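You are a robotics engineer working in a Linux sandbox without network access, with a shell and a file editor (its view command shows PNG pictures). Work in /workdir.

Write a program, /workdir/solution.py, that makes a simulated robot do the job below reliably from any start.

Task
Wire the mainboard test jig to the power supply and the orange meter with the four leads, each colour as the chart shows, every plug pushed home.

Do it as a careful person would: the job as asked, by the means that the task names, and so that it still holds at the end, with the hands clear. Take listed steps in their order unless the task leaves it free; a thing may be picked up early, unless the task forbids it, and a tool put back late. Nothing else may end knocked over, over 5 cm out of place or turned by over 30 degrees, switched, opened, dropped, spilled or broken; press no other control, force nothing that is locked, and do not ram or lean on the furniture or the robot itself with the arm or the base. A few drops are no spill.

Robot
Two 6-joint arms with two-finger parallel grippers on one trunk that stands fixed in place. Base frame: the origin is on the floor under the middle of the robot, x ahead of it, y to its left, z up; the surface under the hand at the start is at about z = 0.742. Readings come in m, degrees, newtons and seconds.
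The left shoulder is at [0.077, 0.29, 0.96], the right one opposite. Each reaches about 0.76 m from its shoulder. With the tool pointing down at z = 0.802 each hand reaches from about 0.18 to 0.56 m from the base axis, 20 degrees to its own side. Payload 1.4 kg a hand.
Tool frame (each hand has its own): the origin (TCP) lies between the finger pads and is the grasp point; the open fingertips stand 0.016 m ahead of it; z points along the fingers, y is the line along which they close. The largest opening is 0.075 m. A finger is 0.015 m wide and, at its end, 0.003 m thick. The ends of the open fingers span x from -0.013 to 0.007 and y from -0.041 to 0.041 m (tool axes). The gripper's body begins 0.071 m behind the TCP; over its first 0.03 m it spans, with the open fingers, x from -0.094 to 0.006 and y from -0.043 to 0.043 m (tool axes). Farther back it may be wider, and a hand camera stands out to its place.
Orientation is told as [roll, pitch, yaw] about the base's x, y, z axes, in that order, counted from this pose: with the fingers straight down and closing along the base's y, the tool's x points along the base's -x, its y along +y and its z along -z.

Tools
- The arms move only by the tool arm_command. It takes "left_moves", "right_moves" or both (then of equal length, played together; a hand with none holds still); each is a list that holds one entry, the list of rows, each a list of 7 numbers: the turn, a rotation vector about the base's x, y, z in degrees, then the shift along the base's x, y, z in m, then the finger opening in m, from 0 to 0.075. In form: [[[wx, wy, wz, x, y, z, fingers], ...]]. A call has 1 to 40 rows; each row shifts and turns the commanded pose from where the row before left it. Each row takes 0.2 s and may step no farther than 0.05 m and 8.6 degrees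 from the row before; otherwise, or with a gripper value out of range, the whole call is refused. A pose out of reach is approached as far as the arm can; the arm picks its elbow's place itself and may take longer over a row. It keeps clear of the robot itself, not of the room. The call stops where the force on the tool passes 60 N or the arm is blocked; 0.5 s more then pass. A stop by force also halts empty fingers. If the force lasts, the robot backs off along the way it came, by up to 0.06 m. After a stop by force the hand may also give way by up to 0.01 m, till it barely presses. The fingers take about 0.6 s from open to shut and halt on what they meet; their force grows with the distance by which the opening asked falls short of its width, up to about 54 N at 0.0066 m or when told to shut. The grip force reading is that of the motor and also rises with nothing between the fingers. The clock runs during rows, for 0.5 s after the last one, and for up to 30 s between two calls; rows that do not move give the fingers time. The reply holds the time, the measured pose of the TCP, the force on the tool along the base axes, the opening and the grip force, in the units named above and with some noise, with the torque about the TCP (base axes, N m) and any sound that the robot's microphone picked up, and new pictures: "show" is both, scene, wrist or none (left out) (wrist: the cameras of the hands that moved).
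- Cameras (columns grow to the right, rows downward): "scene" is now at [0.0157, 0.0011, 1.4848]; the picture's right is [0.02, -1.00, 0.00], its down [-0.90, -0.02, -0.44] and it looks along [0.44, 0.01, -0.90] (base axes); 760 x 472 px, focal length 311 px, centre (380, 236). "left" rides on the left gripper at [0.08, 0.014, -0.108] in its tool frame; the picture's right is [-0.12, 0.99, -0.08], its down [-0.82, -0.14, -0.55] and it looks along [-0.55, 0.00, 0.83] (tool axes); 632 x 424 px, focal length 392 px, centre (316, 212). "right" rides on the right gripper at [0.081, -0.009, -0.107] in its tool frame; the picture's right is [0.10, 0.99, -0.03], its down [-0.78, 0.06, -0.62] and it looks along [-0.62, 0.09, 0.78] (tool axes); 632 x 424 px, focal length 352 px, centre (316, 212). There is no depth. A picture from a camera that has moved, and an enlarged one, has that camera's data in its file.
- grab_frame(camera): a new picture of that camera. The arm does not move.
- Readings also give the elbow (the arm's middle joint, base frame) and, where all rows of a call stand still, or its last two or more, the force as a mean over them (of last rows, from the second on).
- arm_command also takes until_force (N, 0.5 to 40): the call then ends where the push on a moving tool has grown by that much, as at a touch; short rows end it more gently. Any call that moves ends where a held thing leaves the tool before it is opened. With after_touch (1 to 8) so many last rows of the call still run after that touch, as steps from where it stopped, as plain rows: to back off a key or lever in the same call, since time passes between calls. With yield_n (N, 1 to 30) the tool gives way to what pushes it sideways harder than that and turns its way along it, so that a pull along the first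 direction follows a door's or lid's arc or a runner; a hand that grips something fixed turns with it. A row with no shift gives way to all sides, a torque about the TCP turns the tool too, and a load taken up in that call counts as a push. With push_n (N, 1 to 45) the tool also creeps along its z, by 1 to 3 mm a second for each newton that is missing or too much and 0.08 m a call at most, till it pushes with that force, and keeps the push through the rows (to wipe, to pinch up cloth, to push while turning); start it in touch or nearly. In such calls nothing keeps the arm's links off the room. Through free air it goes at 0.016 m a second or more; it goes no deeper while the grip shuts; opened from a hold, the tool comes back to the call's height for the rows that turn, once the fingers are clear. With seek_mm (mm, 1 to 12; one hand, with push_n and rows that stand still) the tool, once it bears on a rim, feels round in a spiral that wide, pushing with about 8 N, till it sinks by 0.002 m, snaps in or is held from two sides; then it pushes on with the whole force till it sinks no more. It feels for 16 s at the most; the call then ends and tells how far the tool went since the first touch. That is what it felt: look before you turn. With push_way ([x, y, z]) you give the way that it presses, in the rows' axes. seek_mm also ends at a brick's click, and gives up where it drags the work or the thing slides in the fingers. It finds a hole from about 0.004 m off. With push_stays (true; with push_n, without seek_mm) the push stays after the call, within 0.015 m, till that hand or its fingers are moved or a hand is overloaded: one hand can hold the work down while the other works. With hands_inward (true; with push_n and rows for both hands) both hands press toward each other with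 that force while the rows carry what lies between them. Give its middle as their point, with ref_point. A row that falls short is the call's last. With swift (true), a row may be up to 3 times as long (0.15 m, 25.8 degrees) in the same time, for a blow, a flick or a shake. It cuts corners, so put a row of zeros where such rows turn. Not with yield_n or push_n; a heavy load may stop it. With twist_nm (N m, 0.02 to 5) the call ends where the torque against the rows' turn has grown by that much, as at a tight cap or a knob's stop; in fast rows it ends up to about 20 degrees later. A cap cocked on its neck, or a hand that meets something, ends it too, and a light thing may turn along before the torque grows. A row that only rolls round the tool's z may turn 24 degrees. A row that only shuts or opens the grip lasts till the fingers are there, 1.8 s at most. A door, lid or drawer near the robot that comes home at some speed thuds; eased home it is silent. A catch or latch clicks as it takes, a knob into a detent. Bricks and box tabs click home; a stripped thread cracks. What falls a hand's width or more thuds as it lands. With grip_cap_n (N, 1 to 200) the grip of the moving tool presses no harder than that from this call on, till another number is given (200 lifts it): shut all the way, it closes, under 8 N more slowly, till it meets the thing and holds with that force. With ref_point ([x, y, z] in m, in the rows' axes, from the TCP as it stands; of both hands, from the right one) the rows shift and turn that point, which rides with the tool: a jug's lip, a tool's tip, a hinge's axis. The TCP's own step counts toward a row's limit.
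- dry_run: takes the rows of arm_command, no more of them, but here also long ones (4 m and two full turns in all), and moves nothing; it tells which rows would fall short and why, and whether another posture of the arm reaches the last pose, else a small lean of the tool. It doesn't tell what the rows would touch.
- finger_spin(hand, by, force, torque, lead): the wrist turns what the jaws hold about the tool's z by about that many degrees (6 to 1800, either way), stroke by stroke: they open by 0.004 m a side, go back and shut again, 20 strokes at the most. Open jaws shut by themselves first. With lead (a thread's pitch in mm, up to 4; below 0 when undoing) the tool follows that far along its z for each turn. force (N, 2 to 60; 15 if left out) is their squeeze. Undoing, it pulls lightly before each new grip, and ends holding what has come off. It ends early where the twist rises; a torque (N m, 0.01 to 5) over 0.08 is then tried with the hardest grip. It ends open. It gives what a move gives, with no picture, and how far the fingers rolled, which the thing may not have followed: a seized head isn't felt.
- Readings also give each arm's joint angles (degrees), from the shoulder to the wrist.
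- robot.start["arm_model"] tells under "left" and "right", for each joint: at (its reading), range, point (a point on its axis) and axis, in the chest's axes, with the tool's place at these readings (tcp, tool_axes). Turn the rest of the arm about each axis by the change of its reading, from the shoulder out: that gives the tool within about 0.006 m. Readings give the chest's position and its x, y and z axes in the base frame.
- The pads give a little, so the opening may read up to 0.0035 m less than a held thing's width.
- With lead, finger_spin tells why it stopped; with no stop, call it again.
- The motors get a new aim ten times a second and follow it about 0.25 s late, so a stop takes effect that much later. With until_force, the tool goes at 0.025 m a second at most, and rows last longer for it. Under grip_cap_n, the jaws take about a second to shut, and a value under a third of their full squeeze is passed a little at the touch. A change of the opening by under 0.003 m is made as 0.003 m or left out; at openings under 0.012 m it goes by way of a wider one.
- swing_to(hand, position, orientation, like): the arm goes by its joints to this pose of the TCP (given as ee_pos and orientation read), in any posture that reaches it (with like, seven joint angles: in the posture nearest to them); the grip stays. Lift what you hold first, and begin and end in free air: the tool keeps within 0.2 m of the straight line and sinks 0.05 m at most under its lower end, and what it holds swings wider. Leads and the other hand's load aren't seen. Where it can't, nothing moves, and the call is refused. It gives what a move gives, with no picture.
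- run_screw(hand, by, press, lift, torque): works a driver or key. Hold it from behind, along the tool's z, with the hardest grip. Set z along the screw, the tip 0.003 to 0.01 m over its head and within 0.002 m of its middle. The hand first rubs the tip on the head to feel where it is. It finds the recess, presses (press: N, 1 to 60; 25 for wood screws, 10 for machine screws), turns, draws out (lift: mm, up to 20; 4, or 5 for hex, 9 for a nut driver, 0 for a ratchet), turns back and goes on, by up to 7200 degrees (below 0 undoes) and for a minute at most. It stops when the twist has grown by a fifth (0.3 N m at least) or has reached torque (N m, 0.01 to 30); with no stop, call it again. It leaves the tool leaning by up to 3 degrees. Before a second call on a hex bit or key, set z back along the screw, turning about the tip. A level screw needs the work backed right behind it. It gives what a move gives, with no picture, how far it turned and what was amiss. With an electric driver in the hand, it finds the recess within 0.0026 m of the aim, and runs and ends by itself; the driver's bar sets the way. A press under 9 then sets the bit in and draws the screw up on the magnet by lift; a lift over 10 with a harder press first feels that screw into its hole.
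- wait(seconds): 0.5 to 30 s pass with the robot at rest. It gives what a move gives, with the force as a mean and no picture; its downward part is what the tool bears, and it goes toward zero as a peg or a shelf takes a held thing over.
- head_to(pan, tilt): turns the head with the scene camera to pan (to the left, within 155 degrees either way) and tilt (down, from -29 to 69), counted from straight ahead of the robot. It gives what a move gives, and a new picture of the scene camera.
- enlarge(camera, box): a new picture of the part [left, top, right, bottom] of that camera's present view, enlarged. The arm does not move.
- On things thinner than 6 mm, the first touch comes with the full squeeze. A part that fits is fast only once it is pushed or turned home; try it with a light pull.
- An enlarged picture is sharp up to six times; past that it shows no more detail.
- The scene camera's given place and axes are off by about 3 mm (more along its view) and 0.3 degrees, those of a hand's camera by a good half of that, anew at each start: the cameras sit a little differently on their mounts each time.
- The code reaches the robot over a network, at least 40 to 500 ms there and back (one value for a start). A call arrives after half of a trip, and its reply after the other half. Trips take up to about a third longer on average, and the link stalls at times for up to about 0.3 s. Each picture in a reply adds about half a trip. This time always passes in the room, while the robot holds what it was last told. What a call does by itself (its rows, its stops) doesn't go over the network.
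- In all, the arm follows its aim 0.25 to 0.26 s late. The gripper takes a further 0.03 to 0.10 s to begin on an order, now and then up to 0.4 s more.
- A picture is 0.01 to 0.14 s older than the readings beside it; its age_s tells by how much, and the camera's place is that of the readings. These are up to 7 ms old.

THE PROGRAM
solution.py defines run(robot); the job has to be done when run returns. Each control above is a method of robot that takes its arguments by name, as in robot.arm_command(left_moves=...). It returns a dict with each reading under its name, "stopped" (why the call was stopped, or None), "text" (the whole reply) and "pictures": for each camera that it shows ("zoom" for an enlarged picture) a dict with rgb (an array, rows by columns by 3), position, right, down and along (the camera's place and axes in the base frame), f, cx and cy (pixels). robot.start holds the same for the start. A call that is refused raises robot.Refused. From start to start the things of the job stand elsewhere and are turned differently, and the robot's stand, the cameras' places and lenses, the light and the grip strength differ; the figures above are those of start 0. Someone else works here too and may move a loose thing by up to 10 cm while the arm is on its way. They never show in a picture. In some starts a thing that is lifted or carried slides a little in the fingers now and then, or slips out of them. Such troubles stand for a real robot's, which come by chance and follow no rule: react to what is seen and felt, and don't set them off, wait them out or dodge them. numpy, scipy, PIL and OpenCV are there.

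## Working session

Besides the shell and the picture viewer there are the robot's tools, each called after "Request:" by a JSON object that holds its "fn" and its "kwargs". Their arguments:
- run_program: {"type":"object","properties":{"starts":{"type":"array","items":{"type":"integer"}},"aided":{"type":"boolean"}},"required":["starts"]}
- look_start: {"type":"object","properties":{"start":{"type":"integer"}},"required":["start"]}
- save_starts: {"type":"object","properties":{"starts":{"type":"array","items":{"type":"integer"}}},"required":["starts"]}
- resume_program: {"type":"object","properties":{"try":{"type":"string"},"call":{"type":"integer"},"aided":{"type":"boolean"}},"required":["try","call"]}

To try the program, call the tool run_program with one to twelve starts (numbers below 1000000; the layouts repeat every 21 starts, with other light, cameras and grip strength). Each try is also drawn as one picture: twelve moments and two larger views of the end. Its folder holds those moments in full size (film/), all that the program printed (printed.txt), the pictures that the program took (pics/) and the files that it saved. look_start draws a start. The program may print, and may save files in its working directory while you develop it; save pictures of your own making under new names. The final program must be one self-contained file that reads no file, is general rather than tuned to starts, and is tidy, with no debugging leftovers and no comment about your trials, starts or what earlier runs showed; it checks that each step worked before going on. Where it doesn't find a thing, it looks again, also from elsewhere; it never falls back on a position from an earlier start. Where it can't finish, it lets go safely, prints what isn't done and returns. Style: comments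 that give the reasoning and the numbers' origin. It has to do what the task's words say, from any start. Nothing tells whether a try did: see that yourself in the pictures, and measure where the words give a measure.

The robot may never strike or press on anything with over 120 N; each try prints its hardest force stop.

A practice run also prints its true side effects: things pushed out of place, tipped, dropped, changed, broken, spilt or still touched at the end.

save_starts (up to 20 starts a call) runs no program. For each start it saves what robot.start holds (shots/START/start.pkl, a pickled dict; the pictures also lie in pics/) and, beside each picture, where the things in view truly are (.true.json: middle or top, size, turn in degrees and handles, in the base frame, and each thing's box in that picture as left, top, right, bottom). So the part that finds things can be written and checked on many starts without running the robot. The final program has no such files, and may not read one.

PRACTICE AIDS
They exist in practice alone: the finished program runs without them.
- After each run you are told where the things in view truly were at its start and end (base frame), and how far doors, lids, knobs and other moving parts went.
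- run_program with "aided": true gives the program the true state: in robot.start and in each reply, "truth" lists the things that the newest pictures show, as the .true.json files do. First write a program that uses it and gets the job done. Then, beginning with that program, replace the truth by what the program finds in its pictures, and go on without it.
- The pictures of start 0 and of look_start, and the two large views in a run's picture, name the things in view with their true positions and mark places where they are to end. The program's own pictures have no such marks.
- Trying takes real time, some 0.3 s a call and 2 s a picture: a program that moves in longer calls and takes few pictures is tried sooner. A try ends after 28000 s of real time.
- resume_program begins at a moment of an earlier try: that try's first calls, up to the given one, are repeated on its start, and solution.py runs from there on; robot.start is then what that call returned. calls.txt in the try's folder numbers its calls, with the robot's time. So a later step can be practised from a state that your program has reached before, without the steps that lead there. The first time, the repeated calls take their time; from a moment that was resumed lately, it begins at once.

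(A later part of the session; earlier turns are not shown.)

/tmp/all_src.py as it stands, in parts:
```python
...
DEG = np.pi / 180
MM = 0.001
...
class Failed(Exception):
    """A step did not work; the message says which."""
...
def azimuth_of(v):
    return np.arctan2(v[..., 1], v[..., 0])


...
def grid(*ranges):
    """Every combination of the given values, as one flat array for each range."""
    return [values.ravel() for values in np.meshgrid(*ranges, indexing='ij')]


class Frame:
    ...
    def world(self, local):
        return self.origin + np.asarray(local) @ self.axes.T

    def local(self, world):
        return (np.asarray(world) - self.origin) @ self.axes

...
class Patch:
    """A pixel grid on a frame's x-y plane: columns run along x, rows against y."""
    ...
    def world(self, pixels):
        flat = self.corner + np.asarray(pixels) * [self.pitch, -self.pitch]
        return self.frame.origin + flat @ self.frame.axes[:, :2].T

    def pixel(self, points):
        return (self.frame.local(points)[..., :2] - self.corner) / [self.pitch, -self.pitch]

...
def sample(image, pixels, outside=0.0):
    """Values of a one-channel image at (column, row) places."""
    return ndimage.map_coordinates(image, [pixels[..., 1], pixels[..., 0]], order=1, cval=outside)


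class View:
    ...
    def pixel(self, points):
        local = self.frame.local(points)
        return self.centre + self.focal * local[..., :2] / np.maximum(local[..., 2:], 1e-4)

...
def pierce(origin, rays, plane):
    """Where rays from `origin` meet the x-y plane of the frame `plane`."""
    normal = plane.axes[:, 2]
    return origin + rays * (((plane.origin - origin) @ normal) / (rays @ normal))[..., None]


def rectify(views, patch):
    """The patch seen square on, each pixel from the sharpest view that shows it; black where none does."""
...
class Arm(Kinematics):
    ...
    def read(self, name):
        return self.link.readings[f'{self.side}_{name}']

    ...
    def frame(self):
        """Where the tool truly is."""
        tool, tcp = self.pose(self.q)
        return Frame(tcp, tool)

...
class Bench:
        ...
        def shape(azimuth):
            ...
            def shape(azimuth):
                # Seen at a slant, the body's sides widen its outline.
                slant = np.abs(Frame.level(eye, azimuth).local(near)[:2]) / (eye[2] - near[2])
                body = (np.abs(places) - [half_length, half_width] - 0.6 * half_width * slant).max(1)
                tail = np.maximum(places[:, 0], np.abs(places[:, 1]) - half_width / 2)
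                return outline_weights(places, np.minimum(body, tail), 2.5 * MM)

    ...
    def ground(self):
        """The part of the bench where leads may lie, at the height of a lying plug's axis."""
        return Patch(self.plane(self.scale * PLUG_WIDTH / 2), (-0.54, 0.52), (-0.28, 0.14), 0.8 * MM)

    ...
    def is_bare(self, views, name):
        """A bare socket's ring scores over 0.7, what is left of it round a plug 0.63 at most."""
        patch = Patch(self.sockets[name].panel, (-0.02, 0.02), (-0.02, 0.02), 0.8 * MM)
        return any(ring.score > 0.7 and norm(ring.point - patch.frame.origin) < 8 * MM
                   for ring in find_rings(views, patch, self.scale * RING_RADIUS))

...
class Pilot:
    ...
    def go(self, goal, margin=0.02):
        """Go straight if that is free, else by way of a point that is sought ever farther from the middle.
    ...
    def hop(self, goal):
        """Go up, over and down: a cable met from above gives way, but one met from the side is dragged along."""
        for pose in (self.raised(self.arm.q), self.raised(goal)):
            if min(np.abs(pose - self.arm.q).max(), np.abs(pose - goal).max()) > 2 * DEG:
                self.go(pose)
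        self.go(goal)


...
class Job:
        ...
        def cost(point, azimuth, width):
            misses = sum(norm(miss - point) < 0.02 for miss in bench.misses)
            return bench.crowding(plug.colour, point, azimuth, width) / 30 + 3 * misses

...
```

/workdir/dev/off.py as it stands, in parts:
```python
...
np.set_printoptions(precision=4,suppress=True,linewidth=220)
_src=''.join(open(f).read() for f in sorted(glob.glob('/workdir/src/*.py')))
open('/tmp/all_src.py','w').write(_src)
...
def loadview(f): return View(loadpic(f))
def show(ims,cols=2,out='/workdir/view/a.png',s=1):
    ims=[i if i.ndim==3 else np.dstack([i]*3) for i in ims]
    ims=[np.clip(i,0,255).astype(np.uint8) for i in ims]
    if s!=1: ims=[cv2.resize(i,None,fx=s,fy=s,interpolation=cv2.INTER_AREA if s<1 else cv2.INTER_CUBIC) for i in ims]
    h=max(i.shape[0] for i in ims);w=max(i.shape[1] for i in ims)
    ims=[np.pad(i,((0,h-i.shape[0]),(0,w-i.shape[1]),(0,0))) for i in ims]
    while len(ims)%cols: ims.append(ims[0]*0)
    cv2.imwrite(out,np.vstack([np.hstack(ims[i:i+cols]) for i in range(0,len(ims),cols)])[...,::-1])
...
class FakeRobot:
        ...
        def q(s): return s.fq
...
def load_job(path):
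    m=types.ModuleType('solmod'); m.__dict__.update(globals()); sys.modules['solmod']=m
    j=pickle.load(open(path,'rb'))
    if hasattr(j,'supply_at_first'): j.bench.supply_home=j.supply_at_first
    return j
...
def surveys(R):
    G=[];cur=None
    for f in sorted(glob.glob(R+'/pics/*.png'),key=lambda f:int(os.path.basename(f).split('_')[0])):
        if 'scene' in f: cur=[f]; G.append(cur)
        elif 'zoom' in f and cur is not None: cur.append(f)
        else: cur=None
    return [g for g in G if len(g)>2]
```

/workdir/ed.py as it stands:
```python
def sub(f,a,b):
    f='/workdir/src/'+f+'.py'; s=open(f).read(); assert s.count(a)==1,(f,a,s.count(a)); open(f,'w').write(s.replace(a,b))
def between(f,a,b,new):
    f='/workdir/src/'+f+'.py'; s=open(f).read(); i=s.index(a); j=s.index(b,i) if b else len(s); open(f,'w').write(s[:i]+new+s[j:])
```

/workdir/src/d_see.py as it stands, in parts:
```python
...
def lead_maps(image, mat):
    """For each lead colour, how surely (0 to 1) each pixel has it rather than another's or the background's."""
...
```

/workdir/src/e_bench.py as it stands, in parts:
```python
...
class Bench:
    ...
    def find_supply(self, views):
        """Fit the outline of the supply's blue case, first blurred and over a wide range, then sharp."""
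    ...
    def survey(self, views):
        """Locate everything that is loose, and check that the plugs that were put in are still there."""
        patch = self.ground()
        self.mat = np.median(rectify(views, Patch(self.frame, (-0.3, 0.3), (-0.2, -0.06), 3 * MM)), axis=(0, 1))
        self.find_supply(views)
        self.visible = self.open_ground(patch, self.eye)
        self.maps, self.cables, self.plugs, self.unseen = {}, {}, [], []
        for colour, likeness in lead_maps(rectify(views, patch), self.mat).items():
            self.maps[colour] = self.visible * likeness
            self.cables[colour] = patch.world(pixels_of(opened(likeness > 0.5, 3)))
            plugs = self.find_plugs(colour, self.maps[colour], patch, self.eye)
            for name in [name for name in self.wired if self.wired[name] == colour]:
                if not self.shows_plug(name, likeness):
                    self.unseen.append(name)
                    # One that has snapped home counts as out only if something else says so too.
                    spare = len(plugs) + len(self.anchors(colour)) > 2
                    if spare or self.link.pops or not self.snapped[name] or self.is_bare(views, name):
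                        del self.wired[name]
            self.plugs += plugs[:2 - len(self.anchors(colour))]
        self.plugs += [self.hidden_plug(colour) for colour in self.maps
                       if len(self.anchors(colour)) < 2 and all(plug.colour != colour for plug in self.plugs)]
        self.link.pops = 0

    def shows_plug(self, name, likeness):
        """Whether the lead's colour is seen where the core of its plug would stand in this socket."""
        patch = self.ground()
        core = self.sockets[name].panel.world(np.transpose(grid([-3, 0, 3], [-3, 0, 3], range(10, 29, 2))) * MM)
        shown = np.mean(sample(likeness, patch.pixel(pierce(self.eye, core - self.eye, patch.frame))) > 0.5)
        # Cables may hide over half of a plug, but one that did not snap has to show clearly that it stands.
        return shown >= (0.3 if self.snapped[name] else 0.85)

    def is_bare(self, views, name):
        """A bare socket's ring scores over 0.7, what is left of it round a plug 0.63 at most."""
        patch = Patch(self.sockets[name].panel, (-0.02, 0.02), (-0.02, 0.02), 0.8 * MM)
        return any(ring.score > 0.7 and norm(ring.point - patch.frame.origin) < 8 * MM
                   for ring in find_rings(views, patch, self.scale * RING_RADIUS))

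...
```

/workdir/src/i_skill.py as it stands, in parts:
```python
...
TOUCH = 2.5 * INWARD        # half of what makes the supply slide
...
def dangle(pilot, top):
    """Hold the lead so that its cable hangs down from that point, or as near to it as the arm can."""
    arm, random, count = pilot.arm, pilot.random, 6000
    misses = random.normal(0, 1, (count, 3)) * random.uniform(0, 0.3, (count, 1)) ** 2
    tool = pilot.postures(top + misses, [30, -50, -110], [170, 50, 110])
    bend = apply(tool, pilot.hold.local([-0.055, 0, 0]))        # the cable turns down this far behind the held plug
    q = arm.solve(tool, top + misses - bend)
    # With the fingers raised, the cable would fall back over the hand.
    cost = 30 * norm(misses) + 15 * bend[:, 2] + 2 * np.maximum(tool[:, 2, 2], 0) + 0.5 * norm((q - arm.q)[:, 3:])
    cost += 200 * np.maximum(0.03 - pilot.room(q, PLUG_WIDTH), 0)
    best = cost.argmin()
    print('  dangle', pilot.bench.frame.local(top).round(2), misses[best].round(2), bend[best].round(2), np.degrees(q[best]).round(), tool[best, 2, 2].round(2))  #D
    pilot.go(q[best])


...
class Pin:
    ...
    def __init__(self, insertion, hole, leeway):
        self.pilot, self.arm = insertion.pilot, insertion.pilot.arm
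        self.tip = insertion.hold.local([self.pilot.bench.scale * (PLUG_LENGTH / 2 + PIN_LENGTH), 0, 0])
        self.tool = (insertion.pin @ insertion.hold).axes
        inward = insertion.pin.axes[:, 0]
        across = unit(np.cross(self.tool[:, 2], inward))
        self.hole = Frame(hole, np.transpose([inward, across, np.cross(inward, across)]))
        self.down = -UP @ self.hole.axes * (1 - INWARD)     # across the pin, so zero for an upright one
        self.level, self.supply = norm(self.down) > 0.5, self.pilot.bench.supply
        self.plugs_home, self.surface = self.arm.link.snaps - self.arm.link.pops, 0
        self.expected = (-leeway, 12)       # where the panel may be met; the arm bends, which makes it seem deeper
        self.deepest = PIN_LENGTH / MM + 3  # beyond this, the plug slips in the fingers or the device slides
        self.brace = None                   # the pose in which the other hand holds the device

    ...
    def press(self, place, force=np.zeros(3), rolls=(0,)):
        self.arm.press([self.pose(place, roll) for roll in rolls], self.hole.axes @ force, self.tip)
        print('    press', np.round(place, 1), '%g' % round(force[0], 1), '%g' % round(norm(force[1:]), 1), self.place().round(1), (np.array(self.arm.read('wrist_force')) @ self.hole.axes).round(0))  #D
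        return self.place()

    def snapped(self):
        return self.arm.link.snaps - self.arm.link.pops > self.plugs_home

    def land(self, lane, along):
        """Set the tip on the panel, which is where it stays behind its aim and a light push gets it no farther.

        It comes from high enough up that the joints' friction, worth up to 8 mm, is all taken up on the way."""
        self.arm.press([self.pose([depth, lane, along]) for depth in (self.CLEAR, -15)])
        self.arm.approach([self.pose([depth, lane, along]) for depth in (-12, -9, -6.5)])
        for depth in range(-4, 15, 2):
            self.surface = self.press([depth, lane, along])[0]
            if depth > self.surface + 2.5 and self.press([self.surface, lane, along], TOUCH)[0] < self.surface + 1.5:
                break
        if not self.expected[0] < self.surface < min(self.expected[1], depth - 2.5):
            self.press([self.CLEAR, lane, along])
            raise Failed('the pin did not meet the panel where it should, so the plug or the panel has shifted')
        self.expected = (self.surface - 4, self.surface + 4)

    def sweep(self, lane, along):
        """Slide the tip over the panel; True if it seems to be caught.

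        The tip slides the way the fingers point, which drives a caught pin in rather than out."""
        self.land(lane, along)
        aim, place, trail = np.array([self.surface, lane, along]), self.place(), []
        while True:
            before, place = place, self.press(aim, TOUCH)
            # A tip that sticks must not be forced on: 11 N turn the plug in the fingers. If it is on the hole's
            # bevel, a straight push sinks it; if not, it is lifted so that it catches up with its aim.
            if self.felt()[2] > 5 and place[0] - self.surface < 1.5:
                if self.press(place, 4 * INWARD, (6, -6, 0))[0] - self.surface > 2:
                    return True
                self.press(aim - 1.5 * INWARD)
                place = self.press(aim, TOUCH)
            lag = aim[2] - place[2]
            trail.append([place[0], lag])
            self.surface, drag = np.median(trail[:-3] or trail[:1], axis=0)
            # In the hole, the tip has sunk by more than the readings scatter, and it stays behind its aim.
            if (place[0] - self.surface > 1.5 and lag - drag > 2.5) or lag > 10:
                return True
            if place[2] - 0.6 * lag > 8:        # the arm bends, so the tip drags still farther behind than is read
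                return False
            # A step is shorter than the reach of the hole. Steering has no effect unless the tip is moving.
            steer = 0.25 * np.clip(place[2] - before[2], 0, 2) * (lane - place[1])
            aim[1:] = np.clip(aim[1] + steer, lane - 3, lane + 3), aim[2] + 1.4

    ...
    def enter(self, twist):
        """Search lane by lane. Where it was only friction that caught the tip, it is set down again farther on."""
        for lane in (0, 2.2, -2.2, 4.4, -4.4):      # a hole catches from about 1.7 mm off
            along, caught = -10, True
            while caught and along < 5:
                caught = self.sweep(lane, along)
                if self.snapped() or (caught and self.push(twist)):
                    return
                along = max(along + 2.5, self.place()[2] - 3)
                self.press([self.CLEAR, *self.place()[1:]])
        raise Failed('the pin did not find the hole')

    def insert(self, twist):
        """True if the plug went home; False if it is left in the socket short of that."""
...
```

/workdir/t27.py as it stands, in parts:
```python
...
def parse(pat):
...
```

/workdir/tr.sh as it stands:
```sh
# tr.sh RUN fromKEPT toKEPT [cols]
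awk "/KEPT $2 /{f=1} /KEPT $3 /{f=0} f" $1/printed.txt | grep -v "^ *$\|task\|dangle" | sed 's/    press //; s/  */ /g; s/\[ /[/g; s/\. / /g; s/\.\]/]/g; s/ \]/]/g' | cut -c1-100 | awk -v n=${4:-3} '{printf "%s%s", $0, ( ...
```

```bash
cd /workdir && cat > e74.py <<'EOF'
import sys; sys.path.insert(0,'/workdir'); from ed import *
sub('i_skill','''        best = cost.argmin()
        pilot.go(q[best])
        views''','''        best = cost.argmin()
        pilot.hop(q[best])
        views''')
sub('i_skill','''        self.plugs_home, self.surface = self.arm.link.snaps - self.arm.link.pops, 0
        self.expected = (-leeway, 12)       # where the panel may be met; the arm bends, which makes it seem deeper
''','''        self.plugs_home = self.arm.link.snaps - self.arm.link.pops
        self.surface = 4                    # the depth at which the panel is met; the arm's bending adds to it
        self.expected = (-leeway, 12)       # the depths between which that is believable
''')
between('i_skill','''        for depth in range(-4, 15, 2):
            self.surface = self.press''','''    def sweep(''','''        for depth in range(-4, 15, 2):
            tip = self.press([depth, lane, along])[0]
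            # The supply may give way to as little as 2 N, and then the tip hardly stays behind.
            if ((depth > tip + 2.5 or (self.level and depth > self.surface)) and
                    self.press([tip, lane, along], TOUCH)[0] < tip + 1.5):
                if not self.expected[0] < tip < self.expected[1]:
                    break
                self.surface, self.expected = tip, (tip - 4, tip + 4)
                return
        self.press([self.CLEAR, lane, along])
        raise Failed('the pin did not meet the panel where it should, so the plug or the panel has shifted')

''')
sub('i_skill','''        for lane in (0, 2.2, -2.2, 4.4, -4.4):      # a hole catches from about 1.7 mm off
''','''        outward = -np.sign(self.hole.local(self.supply.origin)[1])      # a supply that gives way swings its socket out
        for lane in outward * np.array([0, 2.2, -2.2, 4.4, -4.4]):      # a hole catches from about 1.7 mm off
''')
sub('e_bench','''        for colour, likeness in lead_maps(rectify(views, patch), self.mat).items():
            self.maps''','''        likenesses = lead_maps(rectify(views, patch), self.mat)
        # The meter's black face round its dial; the empty cradle would show the mat.
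        if self.share('meter COM', likenesses['black'], range(-30, 31, 3), range(10, 70, 3), [0]) < 0.3:
            raise Failed('the meter was not found in its cradle')
        for colour, likeness in likenesses.items():
            self.maps''')
between('e_bench','''    def shows_plug(''','''    def is_bare(''','''    def share(self, name, likeness, *ranges):
        """How much of a grid of points, given in mm from a socket, is seen in one colour."""
        patch, points = self.ground(), self.sockets[name].panel.world(np.transpose(grid(*ranges)) * MM)
        return np.mean(sample(likeness, patch.pixel(pierce(self.eye, points - self.eye, patch.frame))) > 0.5)

    def shows_plug(self, name, likeness):
        """Whether the lead's colour is seen where the core of its plug would stand in this socket."""
        shown = self.share(name, likeness, [-3, 0, 3], [-3, 0, 3], range(10, 29, 2))
        # Cables may hide over half of a plug, but one that did not snap has to show clearly that it stands.
        return shown >= (0.3 if self.snapped[name] else 0.85)

''')
EOF
cat ed.py; python3 e74.py; sed -n '/def land/,/def sweep/p' src/i_skill.py; sed -n '/^def lead_maps/,/^def /p' src/d_see.py; cat > t51.py <<'EOF'
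exec(open('/workdir/dev/off.py').read())
for pre in sys.argv[1:]:
  for R in sorted(glob.glob('runs/%s_*'%pre)):
    G=surveys(R); n=len(glob.glob(R+'/s*.pkl')); G=G[-n:]; out=[]
    for k in (0,n//2,n-1):
        b=load_job(R+'/s%d.pkl'%k).bench; m=lead_maps(rectify([loadview(f) for f in G[k]],b.ground()),b.mat)
        out.append(round(float(b.share('meter COM', m['black'], range(-30, 31, 3), range(10, 70, 3), [0])),2))
    print(R,out,b.frame.local(b.sockets['meter COM'].panel.origin).round(3),np.round(b.mat))
EOF
python3 t51.py 065 066 071
```

```text
def sub(f,a,b):
    f='/workdir/src/'+f+'.py'; s=open(f).read(); assert s.count(a)==1,(f,a,s.count(a)); open(f,'w').write(s.replace(a,b))
def between(f,a,b,new):
    f='/workdir/src/'+f+'.py'; s=open(f).read(); i=s.index(a); j=s.index(b,i) if b else len(s); open(f,'w').write(s[:i]+new+s[j:])
    def land(self, lane, along):
        """Set the tip on the panel, which is where it stays behind its aim and a light push gets it no farther.

        It comes from high enough up that the joints' friction, worth up to 8 mm, is all taken up on the way."""
        self.arm.press([self.pose([depth, lane, along]) for depth in (self.CLEAR, -15)])
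        self.arm.approach([self.pose([depth, lane, along]) for depth in (-12, -9, -6.5)])
        for depth in range(-4, 15, 2):
            tip = self.press([depth, lane, along])[0]
            # The supply may give way to as little as 2 N, and then the tip hardly stays behind.
            if ((depth > tip + 2.5 or (self.level and depth > self.surface)) and
                    self.press([tip, lane, along], TOUCH)[0] < tip + 1.5):
                if not self.expected[0] < tip < self.expected[1]:
                    break
                self.surface, self.expected = tip, (tip - 4, tip + 4)
                return
        self.press([self.CLEAR, lane, along])
        raise Failed('the pin did not meet the panel where it should, so the plug or the panel has shifted')

    def sweep(self, lane, along):
def lead_maps(image, mat):
    """For each lead colour, how surely (0 to 1) each pixel has it rather than another's or the background's."""
    # A median over 60 px, four plugs' widths, leaves out the leads. The ranges of brightness allow for shadows.
    small = cv2.medianBlur(cv2.resize(image, None, fx=0.25, fy=0.25, interpolation=cv2.INTER_AREA), 15)
    background = np.float32(cv2.resize(small, image.shape[1::-1]) / mat)
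    image = np.float32(cv2.GaussianBlur(image, (0, 0), 0.6) / mat)
    misfits = {name: misfit(image, colour, 0.5, 1.3) for name, colour in LEAD_COLOURS.items()}
    stripes = np.median(image, axis=1, keepdims=True)       # such as the strip of wood along the bench's edge
    misfits['background'] = np.min([misfit(image, background, 0.7, 1.1), misfit(image, stripes, 0.8, 1.2),
                                    misfit(image, (1, 1, 1), 0.75, 2)], axis=0)
    maps = {}
    for name in LEAD_COLOURS:
        others = np.min([value for other, value in misfits.items() if other != name], axis=0)
        # 0.04 stands for the cameras' grain.
        maps[name] = np.clip(0.5 + (others - misfits[name] - 0.04) / (others + misfits[name] + 0.04), 0, 1)
    return maps


def beyond_polygon(places, corners):
runs/065_start105 [0.04, 0.03, 0.11] [ 0.29  -0.009  0.032] [144. 139. 137.]
runs/065_start106 [0.11, 0.12, 0.22] [ 0.29  -0.009  0.031] [157. 154. 143.]
runs/065_start108 [0.1, 0.1, 0.15] [ 0.291 -0.008  0.031] [151. 155. 159.]
runs/065_start109 [0.11, 0.1, 0.13] [ 0.29  -0.009  0.031] [177. 166. 155.]
runs/065_start110 [0.08, 0.08, 0.22] [ 0.29  -0.008  0.03 ] [185. 168. 143.]
runs/065_start111 [0.06, 0.04, 0.15] [ 0.289 -0.009  0.032] [155. 157. 152.]
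runs/065_start112 [0.05, 0.05, 0.16] [ 0.289 -0.009  0.033] [130. 129. 145.]
runs/065_start113 [0.05, 0.06, 0.15] [ 0.29  -0.009  0.032] [164. 173. 172.]
runs/065_start114 [0.12, 0.12, 0.18] [ 0.289 -0.008  0.03 ] [171. 172. 161.]
runs/065_start87 [0.1, 0.1, 0.15] [ 0.291 -0.009  0.031] [171. 177. 167.]
runs/065_start89 [0.07, 0.08, 0.23] [ 0.29  -0.008  0.03 ] [165. 163. 147.]
runs/065_start92 [0.08, 0.08, 0.14] [ 0.291 -0.009  0.032] [136. 137. 123.]
runs/066_start11 [0.1, 0.1, 0.16] [ 0.29  -0.008  0.03 ] [180. 192. 193.]
runs/066_start113 [0.06, 0.06, 0.2] [ 0.29  -0.009  0.032] [164. 173. 172.]
runs/066_start12 [0.05, 0.05, 0.17] [ 0.29  -0.009  0.031] [221. 232. 243.]
runs/066_start13 [0.08, 0.07, 0.12] [ 0.29  -0.008  0.031] [163. 165. 163.]
runs/066_start134 [0.07, 0.06, 0.11] [ 0.29  -0.009  0.032] [139. 134. 120.]
runs/066_start14 [0.05, 0.05, 0.06] [ 0.29  -0.009  0.032] [138. 154. 139.]
runs/066_start15 [0.05, 0.05, 0.13] [ 0.29  -0.009  0.032] [182. 191. 186.]
runs/066_start16 [0.08, 0.08, 0.2] [ 0.291 -0.009  0.031] [130. 139. 136.]
runs/066_start17 [0.12, 0.11, 0.14] [ 0.29  -0.008  0.031] [219. 194. 172.]
runs/066_start18 [0.07, 0.06, 0.19] [ 0.29  -0.009  0.032] [174. 162. 163.]
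runs/066_start19 [0.08, 0.07, 0.22] [ 0.29  -0.009  0.031] [154. 155. 152.]
runs/066_start20 [0.06, 0.05, 0.11] [ 0.29  -0.009  0.032] [181. 178. 174.]
runs/071_start113 [0.06, 0.06, 0.09] [ 0.29  -0.009  0.032] [164. 173. 172.]
runs/071_start14 [0.05, 0.06, 0.14] [ 0.29  -0.009  0.032] [140. 157. 143.]
runs/071_start155 [0.06, 0.07, 0.09] [ 0.29  -0.009  0.032] [173. 178. 182.]
runs/071_start32 [0.13, 0.11, 0.17] [ 0.291 -0.008  0.03 ] [178. 182. 181.]
runs/071_start33 [0.06, 0.06, 0.16] [ 0.291 -0.009  0.031] [158. 163. 152.]
runs/071_start34 [0.1, 0.0, 0.0] [ 0.29  -0.008  0.031] [160. 154. 157.]
runs/071_start35 [0.06, 0.06, 0.21] [ 0.291 -0.009  0.032] [152. 161. 145.]
runs/071_start36 [0.06, 0.06, 0.21] [ 0.29  -0.009  0.032] [156. 162. 157.]
runs/071_start37 [0.1, 0.1, 0.15] [ 0.29  -0.009  0.031] [146. 137. 135.]
runs/071_start38 [0.12, 0.13, 0.12] [ 0.289 -0.008  0.031] [180. 184. 178.]
runs/071_start39 [0.06, 0.07, 0.15] [ 0.29  -0.009  0.032] [154. 147. 149.]
runs/071_start40 [0.07, 0.06, 0.17] [ 0.29  -0.009  0.031] [151. 170. 173.]
```

```bash
cd /workdir && cp old/src_071/e_bench.py src/e_bench.py && cat > e75.py <<'EOF'
import sys; sys.path.insert(0,'/workdir'); from ed import *
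sub('e_bench','''        self.find_supply(views)
        self.visible''','''        face = Patch(self.sockets['meter COM'].panel, (-0.03, 0.03), (0.01, 0.07), 3 * MM)
        if np.median(rectify(views, face) / self.mat) > 0.7:        # a third for the meter's face, 1 for the mat
            raise Failed('the meter was not found in its cradle')
        self.find_supply(views)
        self.visible''')
EOF
python3 e75.py; cat > t51.py <<'EOF'
exec(open('/workdir/dev/off.py').read())
for pre in sys.argv[1:]:
  for R in sorted(glob.glob('runs/%s_*'%pre)):
    G=surveys(R); n=len(glob.glob(R+'/s*.pkl')); G=G[-n:]; out=[]
    for k in (0,n-1):
        b=load_job(R+'/s%d.pkl'%k).bench; face = Patch(b.sockets['meter COM'].panel, (-0.03, 0.03), (0.01, 0.07), 3 * MM)
        out.append(round(float(np.median(rectify([loadview(f) for f in G[k]], face) / b.mat)),2))
    print(R[5:],out,end='; ')
EOF
python3 t51.py 065 066 071; cat dev/d7.py; cat mk.sh
```

```text
065_start105 [0.35, 0.35]; 065_start106 [0.28, 0.26]; 065_start108 [0.3, 0.29]; 065_start109 [0.3, 0.27]; 065_start110 [0.3, 0.28]; 065_start111 [0.31, 0.29]; 065_start112 [0.37, 0.34]; 065_start113 [0.38, 0.36]; 065_start114 [0.31, 0.29]; 065_start87 [0.28, 0.25]; 065_start89 [0.36, 0.34]; 065_start92 [0.28, 0.26]; 066_start11 [0.35, 0.34]; 066_start113 [0.38, 0.36]; 066_start12 [0.3, 0.28]; 066_start13 [0.33, 0.32]; 066_start134 [0.35, 0.33]; 066_start14 [0.41, 0.4]; 066_start15 [0.41, 0.37]; 066_start16 [0.33, 0.31]; 066_start17 [0.31, 0.29]; 066_start18 [0.34, 0.33]; 066_start19 [0.37, 0.35]; 066_start20 [0.29, 0.26]; 071_start113 [0.38, 0.37]; 071_start14 [0.41, 0.38]; 071_start155 [0.29, 0.28]; 071_start32 [0.3, 0.29]; 071_start33 [0.38, 0.34]; 071_start34 [0.34, 0.9]; 071_start35 [0.32, 0.3]; 071_start36 [0.37, 0.35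]; 071_start37 [0.37, 0.34]; 071_start38 [0.28, 0.26]; 071_start39 [0.39, 0.36]; 071_start40 [0.3, 0.28]; RESUME=[('066_start11',8),('066_start134',5),('066_start14',3),('066_start13',6),('066_start16',8)]
STEPS=1
def run(robot):
    global dangle
    rb=Rec(robot); d0=dangle; snaps=[0]
    def dangle(pilot,spot):
        d0(pilot,spot)
        if snaps[0]%4==0:
            r=rb.head_to(pan=0,tilt=45); im=r['pictures']['scene']['rgb']
            cv2.imwrite('hang_%d_%d.jpg'%(sum(job.tries.values()),snaps[0]%4),np.uint8(im)[...,::-1])
        snaps[0]+=1
    try:
        if RESUME:
            import re; rb.start=rb.wait(seconds=0.5); T0=rb.start['time']
            best=[]
            for R,k in RESUME:
                R='/workdir/runs/'+R; c=int(re.search(r'KEPT s%d at call (\d+)'%k,open(R+'/printed.txt').read())[1])
                t=float([l for l in open(R+'/calls.txt') if l.startswith('%d '%c)][0].split()[1]); best.append((abs(t-T0),R+'/s%d.pkl'%k,c))
            print('RESUME',min(best)); job=back(rb,min(best)[1]); rb.base=min(best)[2]
            if hasattr(job,'supply_at_first'): job.bench.supply_home=job.supply_at_first
            for p in job.pilots:
                if len(p.arm.error)<24: p.arm.error=np.r_[p.arm.error,np.zeros(6)]; p.arm.limits[2,0]=18*DEG
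            for k in ('failures','wipes'):
                if not hasattr(job,k): setattr(job,k,Counter())
            job.pilots[0].mate, job.pilots[1].mate = job.pilots[::-1]
            if not hasattr(job,'turns'): job.turns=0; job.bench.misses=[]
            if not hasattr(job.bench,'snapped'): job.bench.snapped=job.snapped
        else:
            job=Job(rb); job.prepare(); keep(rb,'s0',job)
        for i in range(STEPS):
            if not job.open_sockets(): break
            job.step(); keep(rb,'s%d'%sum(job.tries.values()),job)
            if job.bench.unseen: print('UNSEEN',job.bench.unseen)
        job.report()
    except Exception:
        import traceback; print(traceback.format_exc()[-900:])
    finally:
        rb.save(); print(' '*3000)
cd /workdir; cat src/*.py dev/devlib.py dev/$1.py > solution.py; python3 -m pyflakes solution.py 2>/dev/null | head
```

```bash
cd /workdir && sed -i 's|/ self.mat) > 0.7:        # a third|/ self.mat) > 0.65:       # a third|' src/e_bench.py && sed -i "1s/.*/RESUME=[('071_start34',9),('071_start36',7)]/" dev/d7.py && bash mk.sh d7 && python3 -c "import ast;ast.parse(open('solution.py').read())"
```

```text
(no output)
```

Request:
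{"fn": "resume_program", "kwargs": {"try": "071_start34", "call": 617}}

```text
start 34: the program ran to its end; ended at 1140 s after 72 calls; force stops 0; side effects: none; picture: runs/072_start34/film.png
truly, at the start (base frame, m): red patch lead middle [0.451, -0.094, 0.739]; red banana plug middle [0.504, 0.127, 0.741], turned -5.0 degrees; red banana plug middle [0.472, -0.31, 0.741], turned -5.0 degrees; yellow patch lead middle [0.413, -0.253, 0.738]; yellow banana plug middle [0.469, -0.037, 0.741], turned -10.0 degrees; yellow banana plug middle [0.421, -0.478, 0.741], turned -10.0 degrees; black patch lead middle [0.358, -0.016, 0.738]; black banana plug middle [0.357, 0.184, 0.741], turned 48.0 degrees; black banana plug middle [0.283, -0.23, 0.741], turned -3.0 degrees; blue patch lead middle [0.342, -0.205, 0.738]; blue banana plug middle [0.416, 0.009, 0.741], turned -31.0 degrees; blue banana plug middle [0.388, -0.421, 0.741], turned 44.0 degrees; orange meter middle [0.525, -0.385, 0.753], turned -97.0 degrees
truly, at the end (base frame, m): red patch lead middle [0.482, 0.055, 0.77]; red banana plug middle [0.53, 0.008, 0.772], turned 63.0 degrees; red banana plug middle [0.563, 0.206, 0.768], turned 104.0 degrees; yellow patch lead middle [0.433, -0.281, 0.845]; yellow banana plug middle [0.47, -0.404, 0.776], turned -10.0 degrees; yellow banana plug middle [0.505, -0.191, 0.771], turned -133.0 degrees; black patch lead middle [0.483, 0.082, 0.771]; black banana plug middle [0.523, -0.049, 0.771], turned 58.0 degrees; black banana plug middle [0.546, 0.272, 0.768], turned 105.0 degrees; blue patch lead middle [0.509, -0.275, 0.785]; blue banana plug middle [0.473, -0.379, 0.776], turned -23.0 degrees; blue banana plug middle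 [0.512, -0.134, 0.772], turned -144.0 degrees; door lever middle [0.216, 0.598, 1.016], turned to -0.0 degrees (shut 0.0, open 40.0)
truly, parts that move: door lever turns from 0 (shut) to 40 (open) degrees: -0 at the start, -0 to -0 on the way, -0 at the end
```

Request:
{"fn": "resume_program", "kwargs": {"try": "071_start36", "call": 498}}

```text
start 36: the program ran to its end; ended at 993 s after 68 calls; force stops 0; side effects: none; picture: runs/073_start36/film.png
truly, at the start (base frame, m): red patch lead middle [0.439, 0.239, 0.744]; red banana plug middle [0.383, 0.47, 0.747], turned 15.0 degrees; red banana plug middle [0.494, 0.008, 0.747], turned 14.0 degrees; yellow patch lead middle [0.377, 0.186, 0.744]; yellow banana plug middle [0.325, 0.406, 0.747], turned 32.0 degrees; yellow banana plug middle [0.466, -0.011, 0.747], turned 55.0 degrees; black patch lead middle [0.401, 0.3, 0.744]; black banana plug middle [0.319, 0.503, 0.747], turned 45.0 degrees; black banana plug middle [0.438, 0.069, 0.747], turned 11.0 degrees; blue patch lead middle [0.371, 0.061, 0.745]; blue banana plug middle [0.323, 0.267, 0.747], turned 48.0 degrees; blue banana plug middle [0.394, -0.153, 0.747], turned 46.0 degrees; small power supply middle [0.509, 0.527, 0.805], turned -96.0 degrees
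truly, at the end (base frame, m): red patch lead middle [0.431, 0.379, 0.767]; red banana plug middle [0.52, 0.348, 0.778], turned 102.0 degrees; red banana plug middle [0.449, 0.497, 0.775], turned 82.0 degrees; yellow patch lead middle [0.478, 0.087, 0.769]; yellow banana plug middle [0.566, 0.146, 0.778], turned 134.0 degrees; yellow banana plug middle [0.442, -0.119, 0.747], turned -6.0 degrees; black patch lead middle [0.409, 0.391, 0.778]; black banana plug middle [0.533, 0.29, 0.778], turned 151.0 degrees; black banana plug middle [0.401, 0.562, 0.747], turned -72.0 degrees; blue patch lead middle [0.46, 0.184, 0.765]; blue banana plug middle [0.427, 0.0, 0.747], turned -163.0 degrees; blue banana plug middle [0.553, 0.204, 0.779], turned -38.0 degrees
```

```bash
cd /workdir; bash tr.sh runs/072_start34 x s10 3; grep -v "^ *$" runs/072_start34/printed.txt | sed 's/    press //' | cut -c1-100 | head -60; grep -v "^ *$" runs/073_start36/printed.txt | sed 's/    press //' | cut -c1-100
```

```text
RESUME (1.099999999999909, '/workdir/runs/071_start34/s9.pkl', 617)
   task meter COM [ 0.33 -0.19] 266 crowd 0 0.0
meter COM blue [ 0.33 -0.19] ('right', 0.0, array([0.87, 0.  , 0.48]))
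  touch -4 [-0.4 -0.6 -0.9] [-0.9, 5.9, 12.7]
  grip 0.0106 [-0.3 -0.9 -0.2] [2.3, 3.1, 2.4]
  ring plain 0.73 [ 2.4 19.7  0. ] [ 3.4 19.5 -0.5]
  ring plain 0.65 [-0.1 -1.5  0. ] [-0.4 -1.4  0.2]
[ -4.  -0. -10.] 0 0 [-4.7 -0.4 -9.3] [-1.  1. -1.]
[ -2.  -0. -10.] 0 0 [-3.3 -0.7 -9.7] [-2.  1. -1.]
[  0.  -0. -10.] 0 0 [-1.1 -0.7 -9.3] [-4. -0. -1.]
[  2.  -0. -10.] 0 0 [-1.   0.1 -8.1] [-6. -0. -4.]
[ -1.  -0. -10.] 2.5 0 [-1.3 -0.4 -9.7] [ 2.  0. -0.]
[ -1.  -0. -10.] 2.5 0 [-1.3 -0.4 -9.7] [1. 0. 0.]
[-1.   0.  -8.6] 2.5 0 [-1.1 -0.6 -9.5] [-4. -1. -3.]
[-1.   0.  -7.2] 2.5 0 [-0.6 -1.3 -8.9] [-11.  -1. -12.]
[-0.6 -1.3 -8.9] 4 0 [-0.8 -1.1 -9.3] [-4. -0. -1.]
[-2.5  0.  -7.2] 0 0 [-4.   0.5 -5.9] [ 0. -1. -0.]
[-1.   0.  -7.2] 2.5 0 [-0.6 -0.3 -8.8] [-7. -1. -2.]
[-1.   0.1 -5.8] 2.5 0 [-0.2 -1.7 -8.2] [-12.  -2.  -9.]
[-0.2 -1.7 -8.2] 4 0 [-0.4 -1.9 -8.4] [-5.  0. -4.]
[-2.5  0.1 -5.8] 0 0 [-3.2 -0.4 -4.4] [ 3. -1. -0.]
[-1.   0.1 -5.8] 2.5 0 [-0.9  0.1 -7.3] [-1. -1. -1.]
[-1.   0.  -4.4] 2.5 0 [-0.5  0.1 -7. ] [-8. -2. -6.]
[-0.5  0.1 -7. ] 4 0 [-0.4 -0.7 -7.7] [-7. -1. -3.]
[-2.5  0.  -4.4] 0 0 [-3.1 -1.3 -2.4] [ 2. -0. -1.]
[-1.   0.  -4.4] 2.5 0 [-0.6 -1.1 -4.2] [-7. -1. -3.]
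[-1.   0.6 -3. ] 2.5 0 [-0.3 -0.9 -2.7] [-4.  0. -1.]
[-1.   0.9 -1.6] 2.5 0 [ 0.6  0.1 -2. ] [-2.  0. -1.]
[-1.   0.9 -0.2] 2.5 0 [ 1.   0.2 -1.7] [-1. -0. -0.]
[-1.   0.9  1.2] 2.5 0 [ 1.8 -0.4 -1.1] [-2.  0. -2.]
[-1.   0.9  2.6] 2.5 0 [ 2.5 -0.8 -0.9] [-2. -0. -3.]
    rolls -8.0 6.0
[ 2.5 -0.8 -0.9] 5 0 [ 4.1  0.4 -2.6] [0. 1. 5.]
[ 4.1 -0.8 -0.9] 6.2 0 [ 6.  -0.4 -2.7] [-4. -0.  2.]
[ 6.  -0.8 -0.9] 7 0 [ 8.8  0.6 -3. ] [-1.  0.  6.]
[ 8.8 -0.8 -0.9] 7 0 [10.2 -0.2 -2.8] [-7. -0.  1.]
[10.2 -0.8 -0.9] 7.8 0 [11.8 -1.  -2.7] [-12.  -1.  -5.]
[11.8 -0.8 -0.9] 8.7 0 [12.4 -0.6 -3.1] [-11.  -0.  -3.]
[12.4 -0.8 -0.9] 10.7 0 [14.4 -1.  -4.2] [-10.  -0.  -1.]
  [677] heard snap stopped None
[14.4 -0.8 -0.9] 12.1 0 [17.6 -1.  -4.7] [-12.  -0.  -0.]
[12.6 -1.  -1.9] 1.5 0 [11.8  1.  -1.8] [7. 1. 6.]
KEPT s10 at call 689 t 0 cpu 5
All eight plugs are home.
RESUME (1.2000000000000455, '/workdir/runs/071_start36/s7.pkl', 498)
   task supply - [-0.29 -0.18] 85 crowd 0 0.0
supply - black [-0.29 -0.18] ('left', 0.0, array([-0.64,  0.  ,  0.77]))
  touch -4 [ 0.3  1.9 -1.3] [-3.3, -6.6, 14.3]
  grip 0.0108 [ 2.6  2.6 -0.9] [-0.7, -3.3, 4.7]
  ring plain 0.86 [ 0.2  1.9 -0.3] [-0.2  1.8 -0.2]
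[ -4.  -0. -10.] 0 0 [-3.6 -1.4 -9.7] [-2.  1. -1.]
[ -2.  -0. -10.] 0 0 [-1.7 -0.1 -9. ] [-1.  1. -1.]
[  0.  -0. -10.] 0 0 [ 0.5 -0.8 -9. ] [-2.  0. -1.]
[  2.  -0. -10.] 0 0 [ 1.8  0.  -8.8] [-1.  1. -1.]
[  4.  -0. -10.] 0 0 [ 4.3 -0.4 -8.8] [-2.  1.  0.]
[  6.  -0. -10.] 0 0 [ 5.4 -0.7 -8. ] [-3.  2. -2.]
[  5.4  -0.  -10. ] 2.5 0 [  7.6  -1.3 -10.6] [-2.  2. -1.]
[  8.  -0. -10.] 0 0 [ 8.3 -1.8 -9. ] [-2.  1. -0.]
[  8.3  -0.  -10. ] 2.5 0 [ 11.4  -2.2 -11.5] [-2.  1. -2.]
[ 10.  -0. -10.] 0 0 [ 10.1  -3.1 -10. ] [-2.  1. -1.]
[ 10.1  -0.  -10. ] 2.5 0 [ 13.5  -3.3 -12.5] [-2.  2. -1.]
[ 12.  -0. -10.] 0 0 [ 12.5  -2.2 -10.6] [-1.  1. -2.]
[ 12.5  -0.  -10. ] 2.5 0 [ 16.1  -1.4 -12.9] [-2.  1. -0.]
[ 14.  -0. -10.] 0 0 [ 15.1  -2.1 -10.1] [-1.  1. -0.]
[ 15.1  -0.  -10. ] 2.5 0 [ 17.8  -1.  -11.9] [ 0. -1.  1.]
[-24.  -0. -10.] 0 0 [-23.   -2.1  -7.5] [ 1. -2.  2.]
supply -: the pin did not meet the panel where it should, so the plug or the panel has shifted.
  touch 2 [ 0.5 -0.   1. ] [-0.7, -1.7, 2.0]
KEPT s8 at call 566 t 0 cpu 6
Not done: supply - has no plug; meter COM has no plug; meter V has no plug.
```

```bash
cd /workdir && ls runs/073_start36/film runs/073_start36/pics; tail -72 runs/073_start36/calls.txt | awk '{printf "%s:%s ",$1,$2}'; python3 - <<'EOF'
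exec(open('/workdir/dev/off.py').read())
R='/workdir/runs/073_start36'
a=load_job('/workdir/runs/071_start36/s7.pkl').bench; b=load_job(R+'/s8.pkl').bench
print((a.supply.local(b.sockets['supply -'].panel.origin)-a.supply.local(a.sockets['supply -'].panel.origin))*1e3, azimuth_of(b.supply.axes[:,0]@a.supply.axes)/DEG)
for k in (8,9,10,11,12,13,14):
    b=load_job('/workdir/runs/071_start36/s%d.pkl'%k).bench
    print(k,(a.supply.local(b.sockets['supply -'].panel.origin)-a.supply.local(a.sockets['supply -'].panel.origin))*1e3, azimuth_of(b.supply.axes[:,0]@a.supply.axes)/DEG); a=b
ims=[]
for f in sorted(glob.glob(R+'/film/*.png')):
    im=cv2.imread(f)[...,::-1]; print(im.shape,end='')
    h,w=im.shape[:2]; im=im[int(h*.25):int(h*.8),int(w*.1):int(w*.5)].copy(); cv2.putText(im,os.path.basename(f),(3,12),0,0.4,(255,0,255)); ims.append(im)
show(ims,4,s=2)
EOF
```

```text
runs/073_start36/film:
00_0s.png
01_46s.png
02_80s.png
03_121s.png
04_161s.png
05_253s.png
06_316s.png
07_454s.png
08_568s.png
09_783s.png
10_914s.png
11_993s.png

runs/073_start36/pics:
547_zoom.json
547_zoom.png
568_left.json
568_left.png
569_zoom.json
569_zoom.png
611_scene.json
611_scene.png
612_zoom.json
612_zoom.png
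613_zoom.json
613_zoom.png
614_zoom.json
614_zoom.png
615_zoom.json
615_zoom.png
616_zoom.json
616_zoom.png
617_zoom.json
617_zoom.png
495:898.5 496:898.6 497:898.7 498:898.8 499:900.0 500:906.6 501:909.0 502:910.1 503:911.0 504:912.2 505:913.2 506:914.3 507:915.3 508:916.3 509:917.3 510:918.3 511:919.3 512:920.3 513:921.5 514:922.9 515:925.8 516:932.0 517:934.1 518:934.1 519:934.4 520:936.6 521:938.2 522:942.1 523:943.3 524:944.3 525:945.3 526:946.3 527:947.3 528:948.3 529:949.4 530:950.4 531:951.4 532:952.4 533:953.4 534:954.4 535:955.4 536:956.4 537:957.4 538:958.4 539:959.4 540:960.4 541:961.5 542:962.6 543:963.6 544:967.0 545:970.2 546:972.2 547:973.2 548:974.2 549:975.2 550:976.2 551:977.2 552:978.2 553:979.2 554:980.2 555:981.2 556:982.4 557:983.9 558:985.9 559:991.5 560:992.6 561:992.8 562:992.9 563:993.0 564:993.2 565:993.3 566:993.4 [-2.878 13.466  0.   ] -2.9013259454469758
8 [-1.5443  8.6654  0.    ] -1.9760920908661121
9 [-2.2897  7.9996  0.    ] -1.3900145486292586
10 [ 0.0091 -0.0829  0.    ] 0.02117301802448592
11 [-2.6533 17.0693  0.    ] -3.3115553813150065
12 [-2.4995  8.2114  0.    ] -2.4306750579035783
13 [-0.009  -0.0436  0.    ] 0.02279392487884207
14 [-12.8288  10.3532   0.    ] -7.669354397538935
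(400, 640, 3)(400, 640, 3)(400, 640, 3)(400, 640, 3)(400, 640, 3)(400, 640, 3)(400, 640, 3)(400, 640, 3)(400, 640, 3)(400, 640, 3)(400, 640, 3)(400, 640, 3)
```

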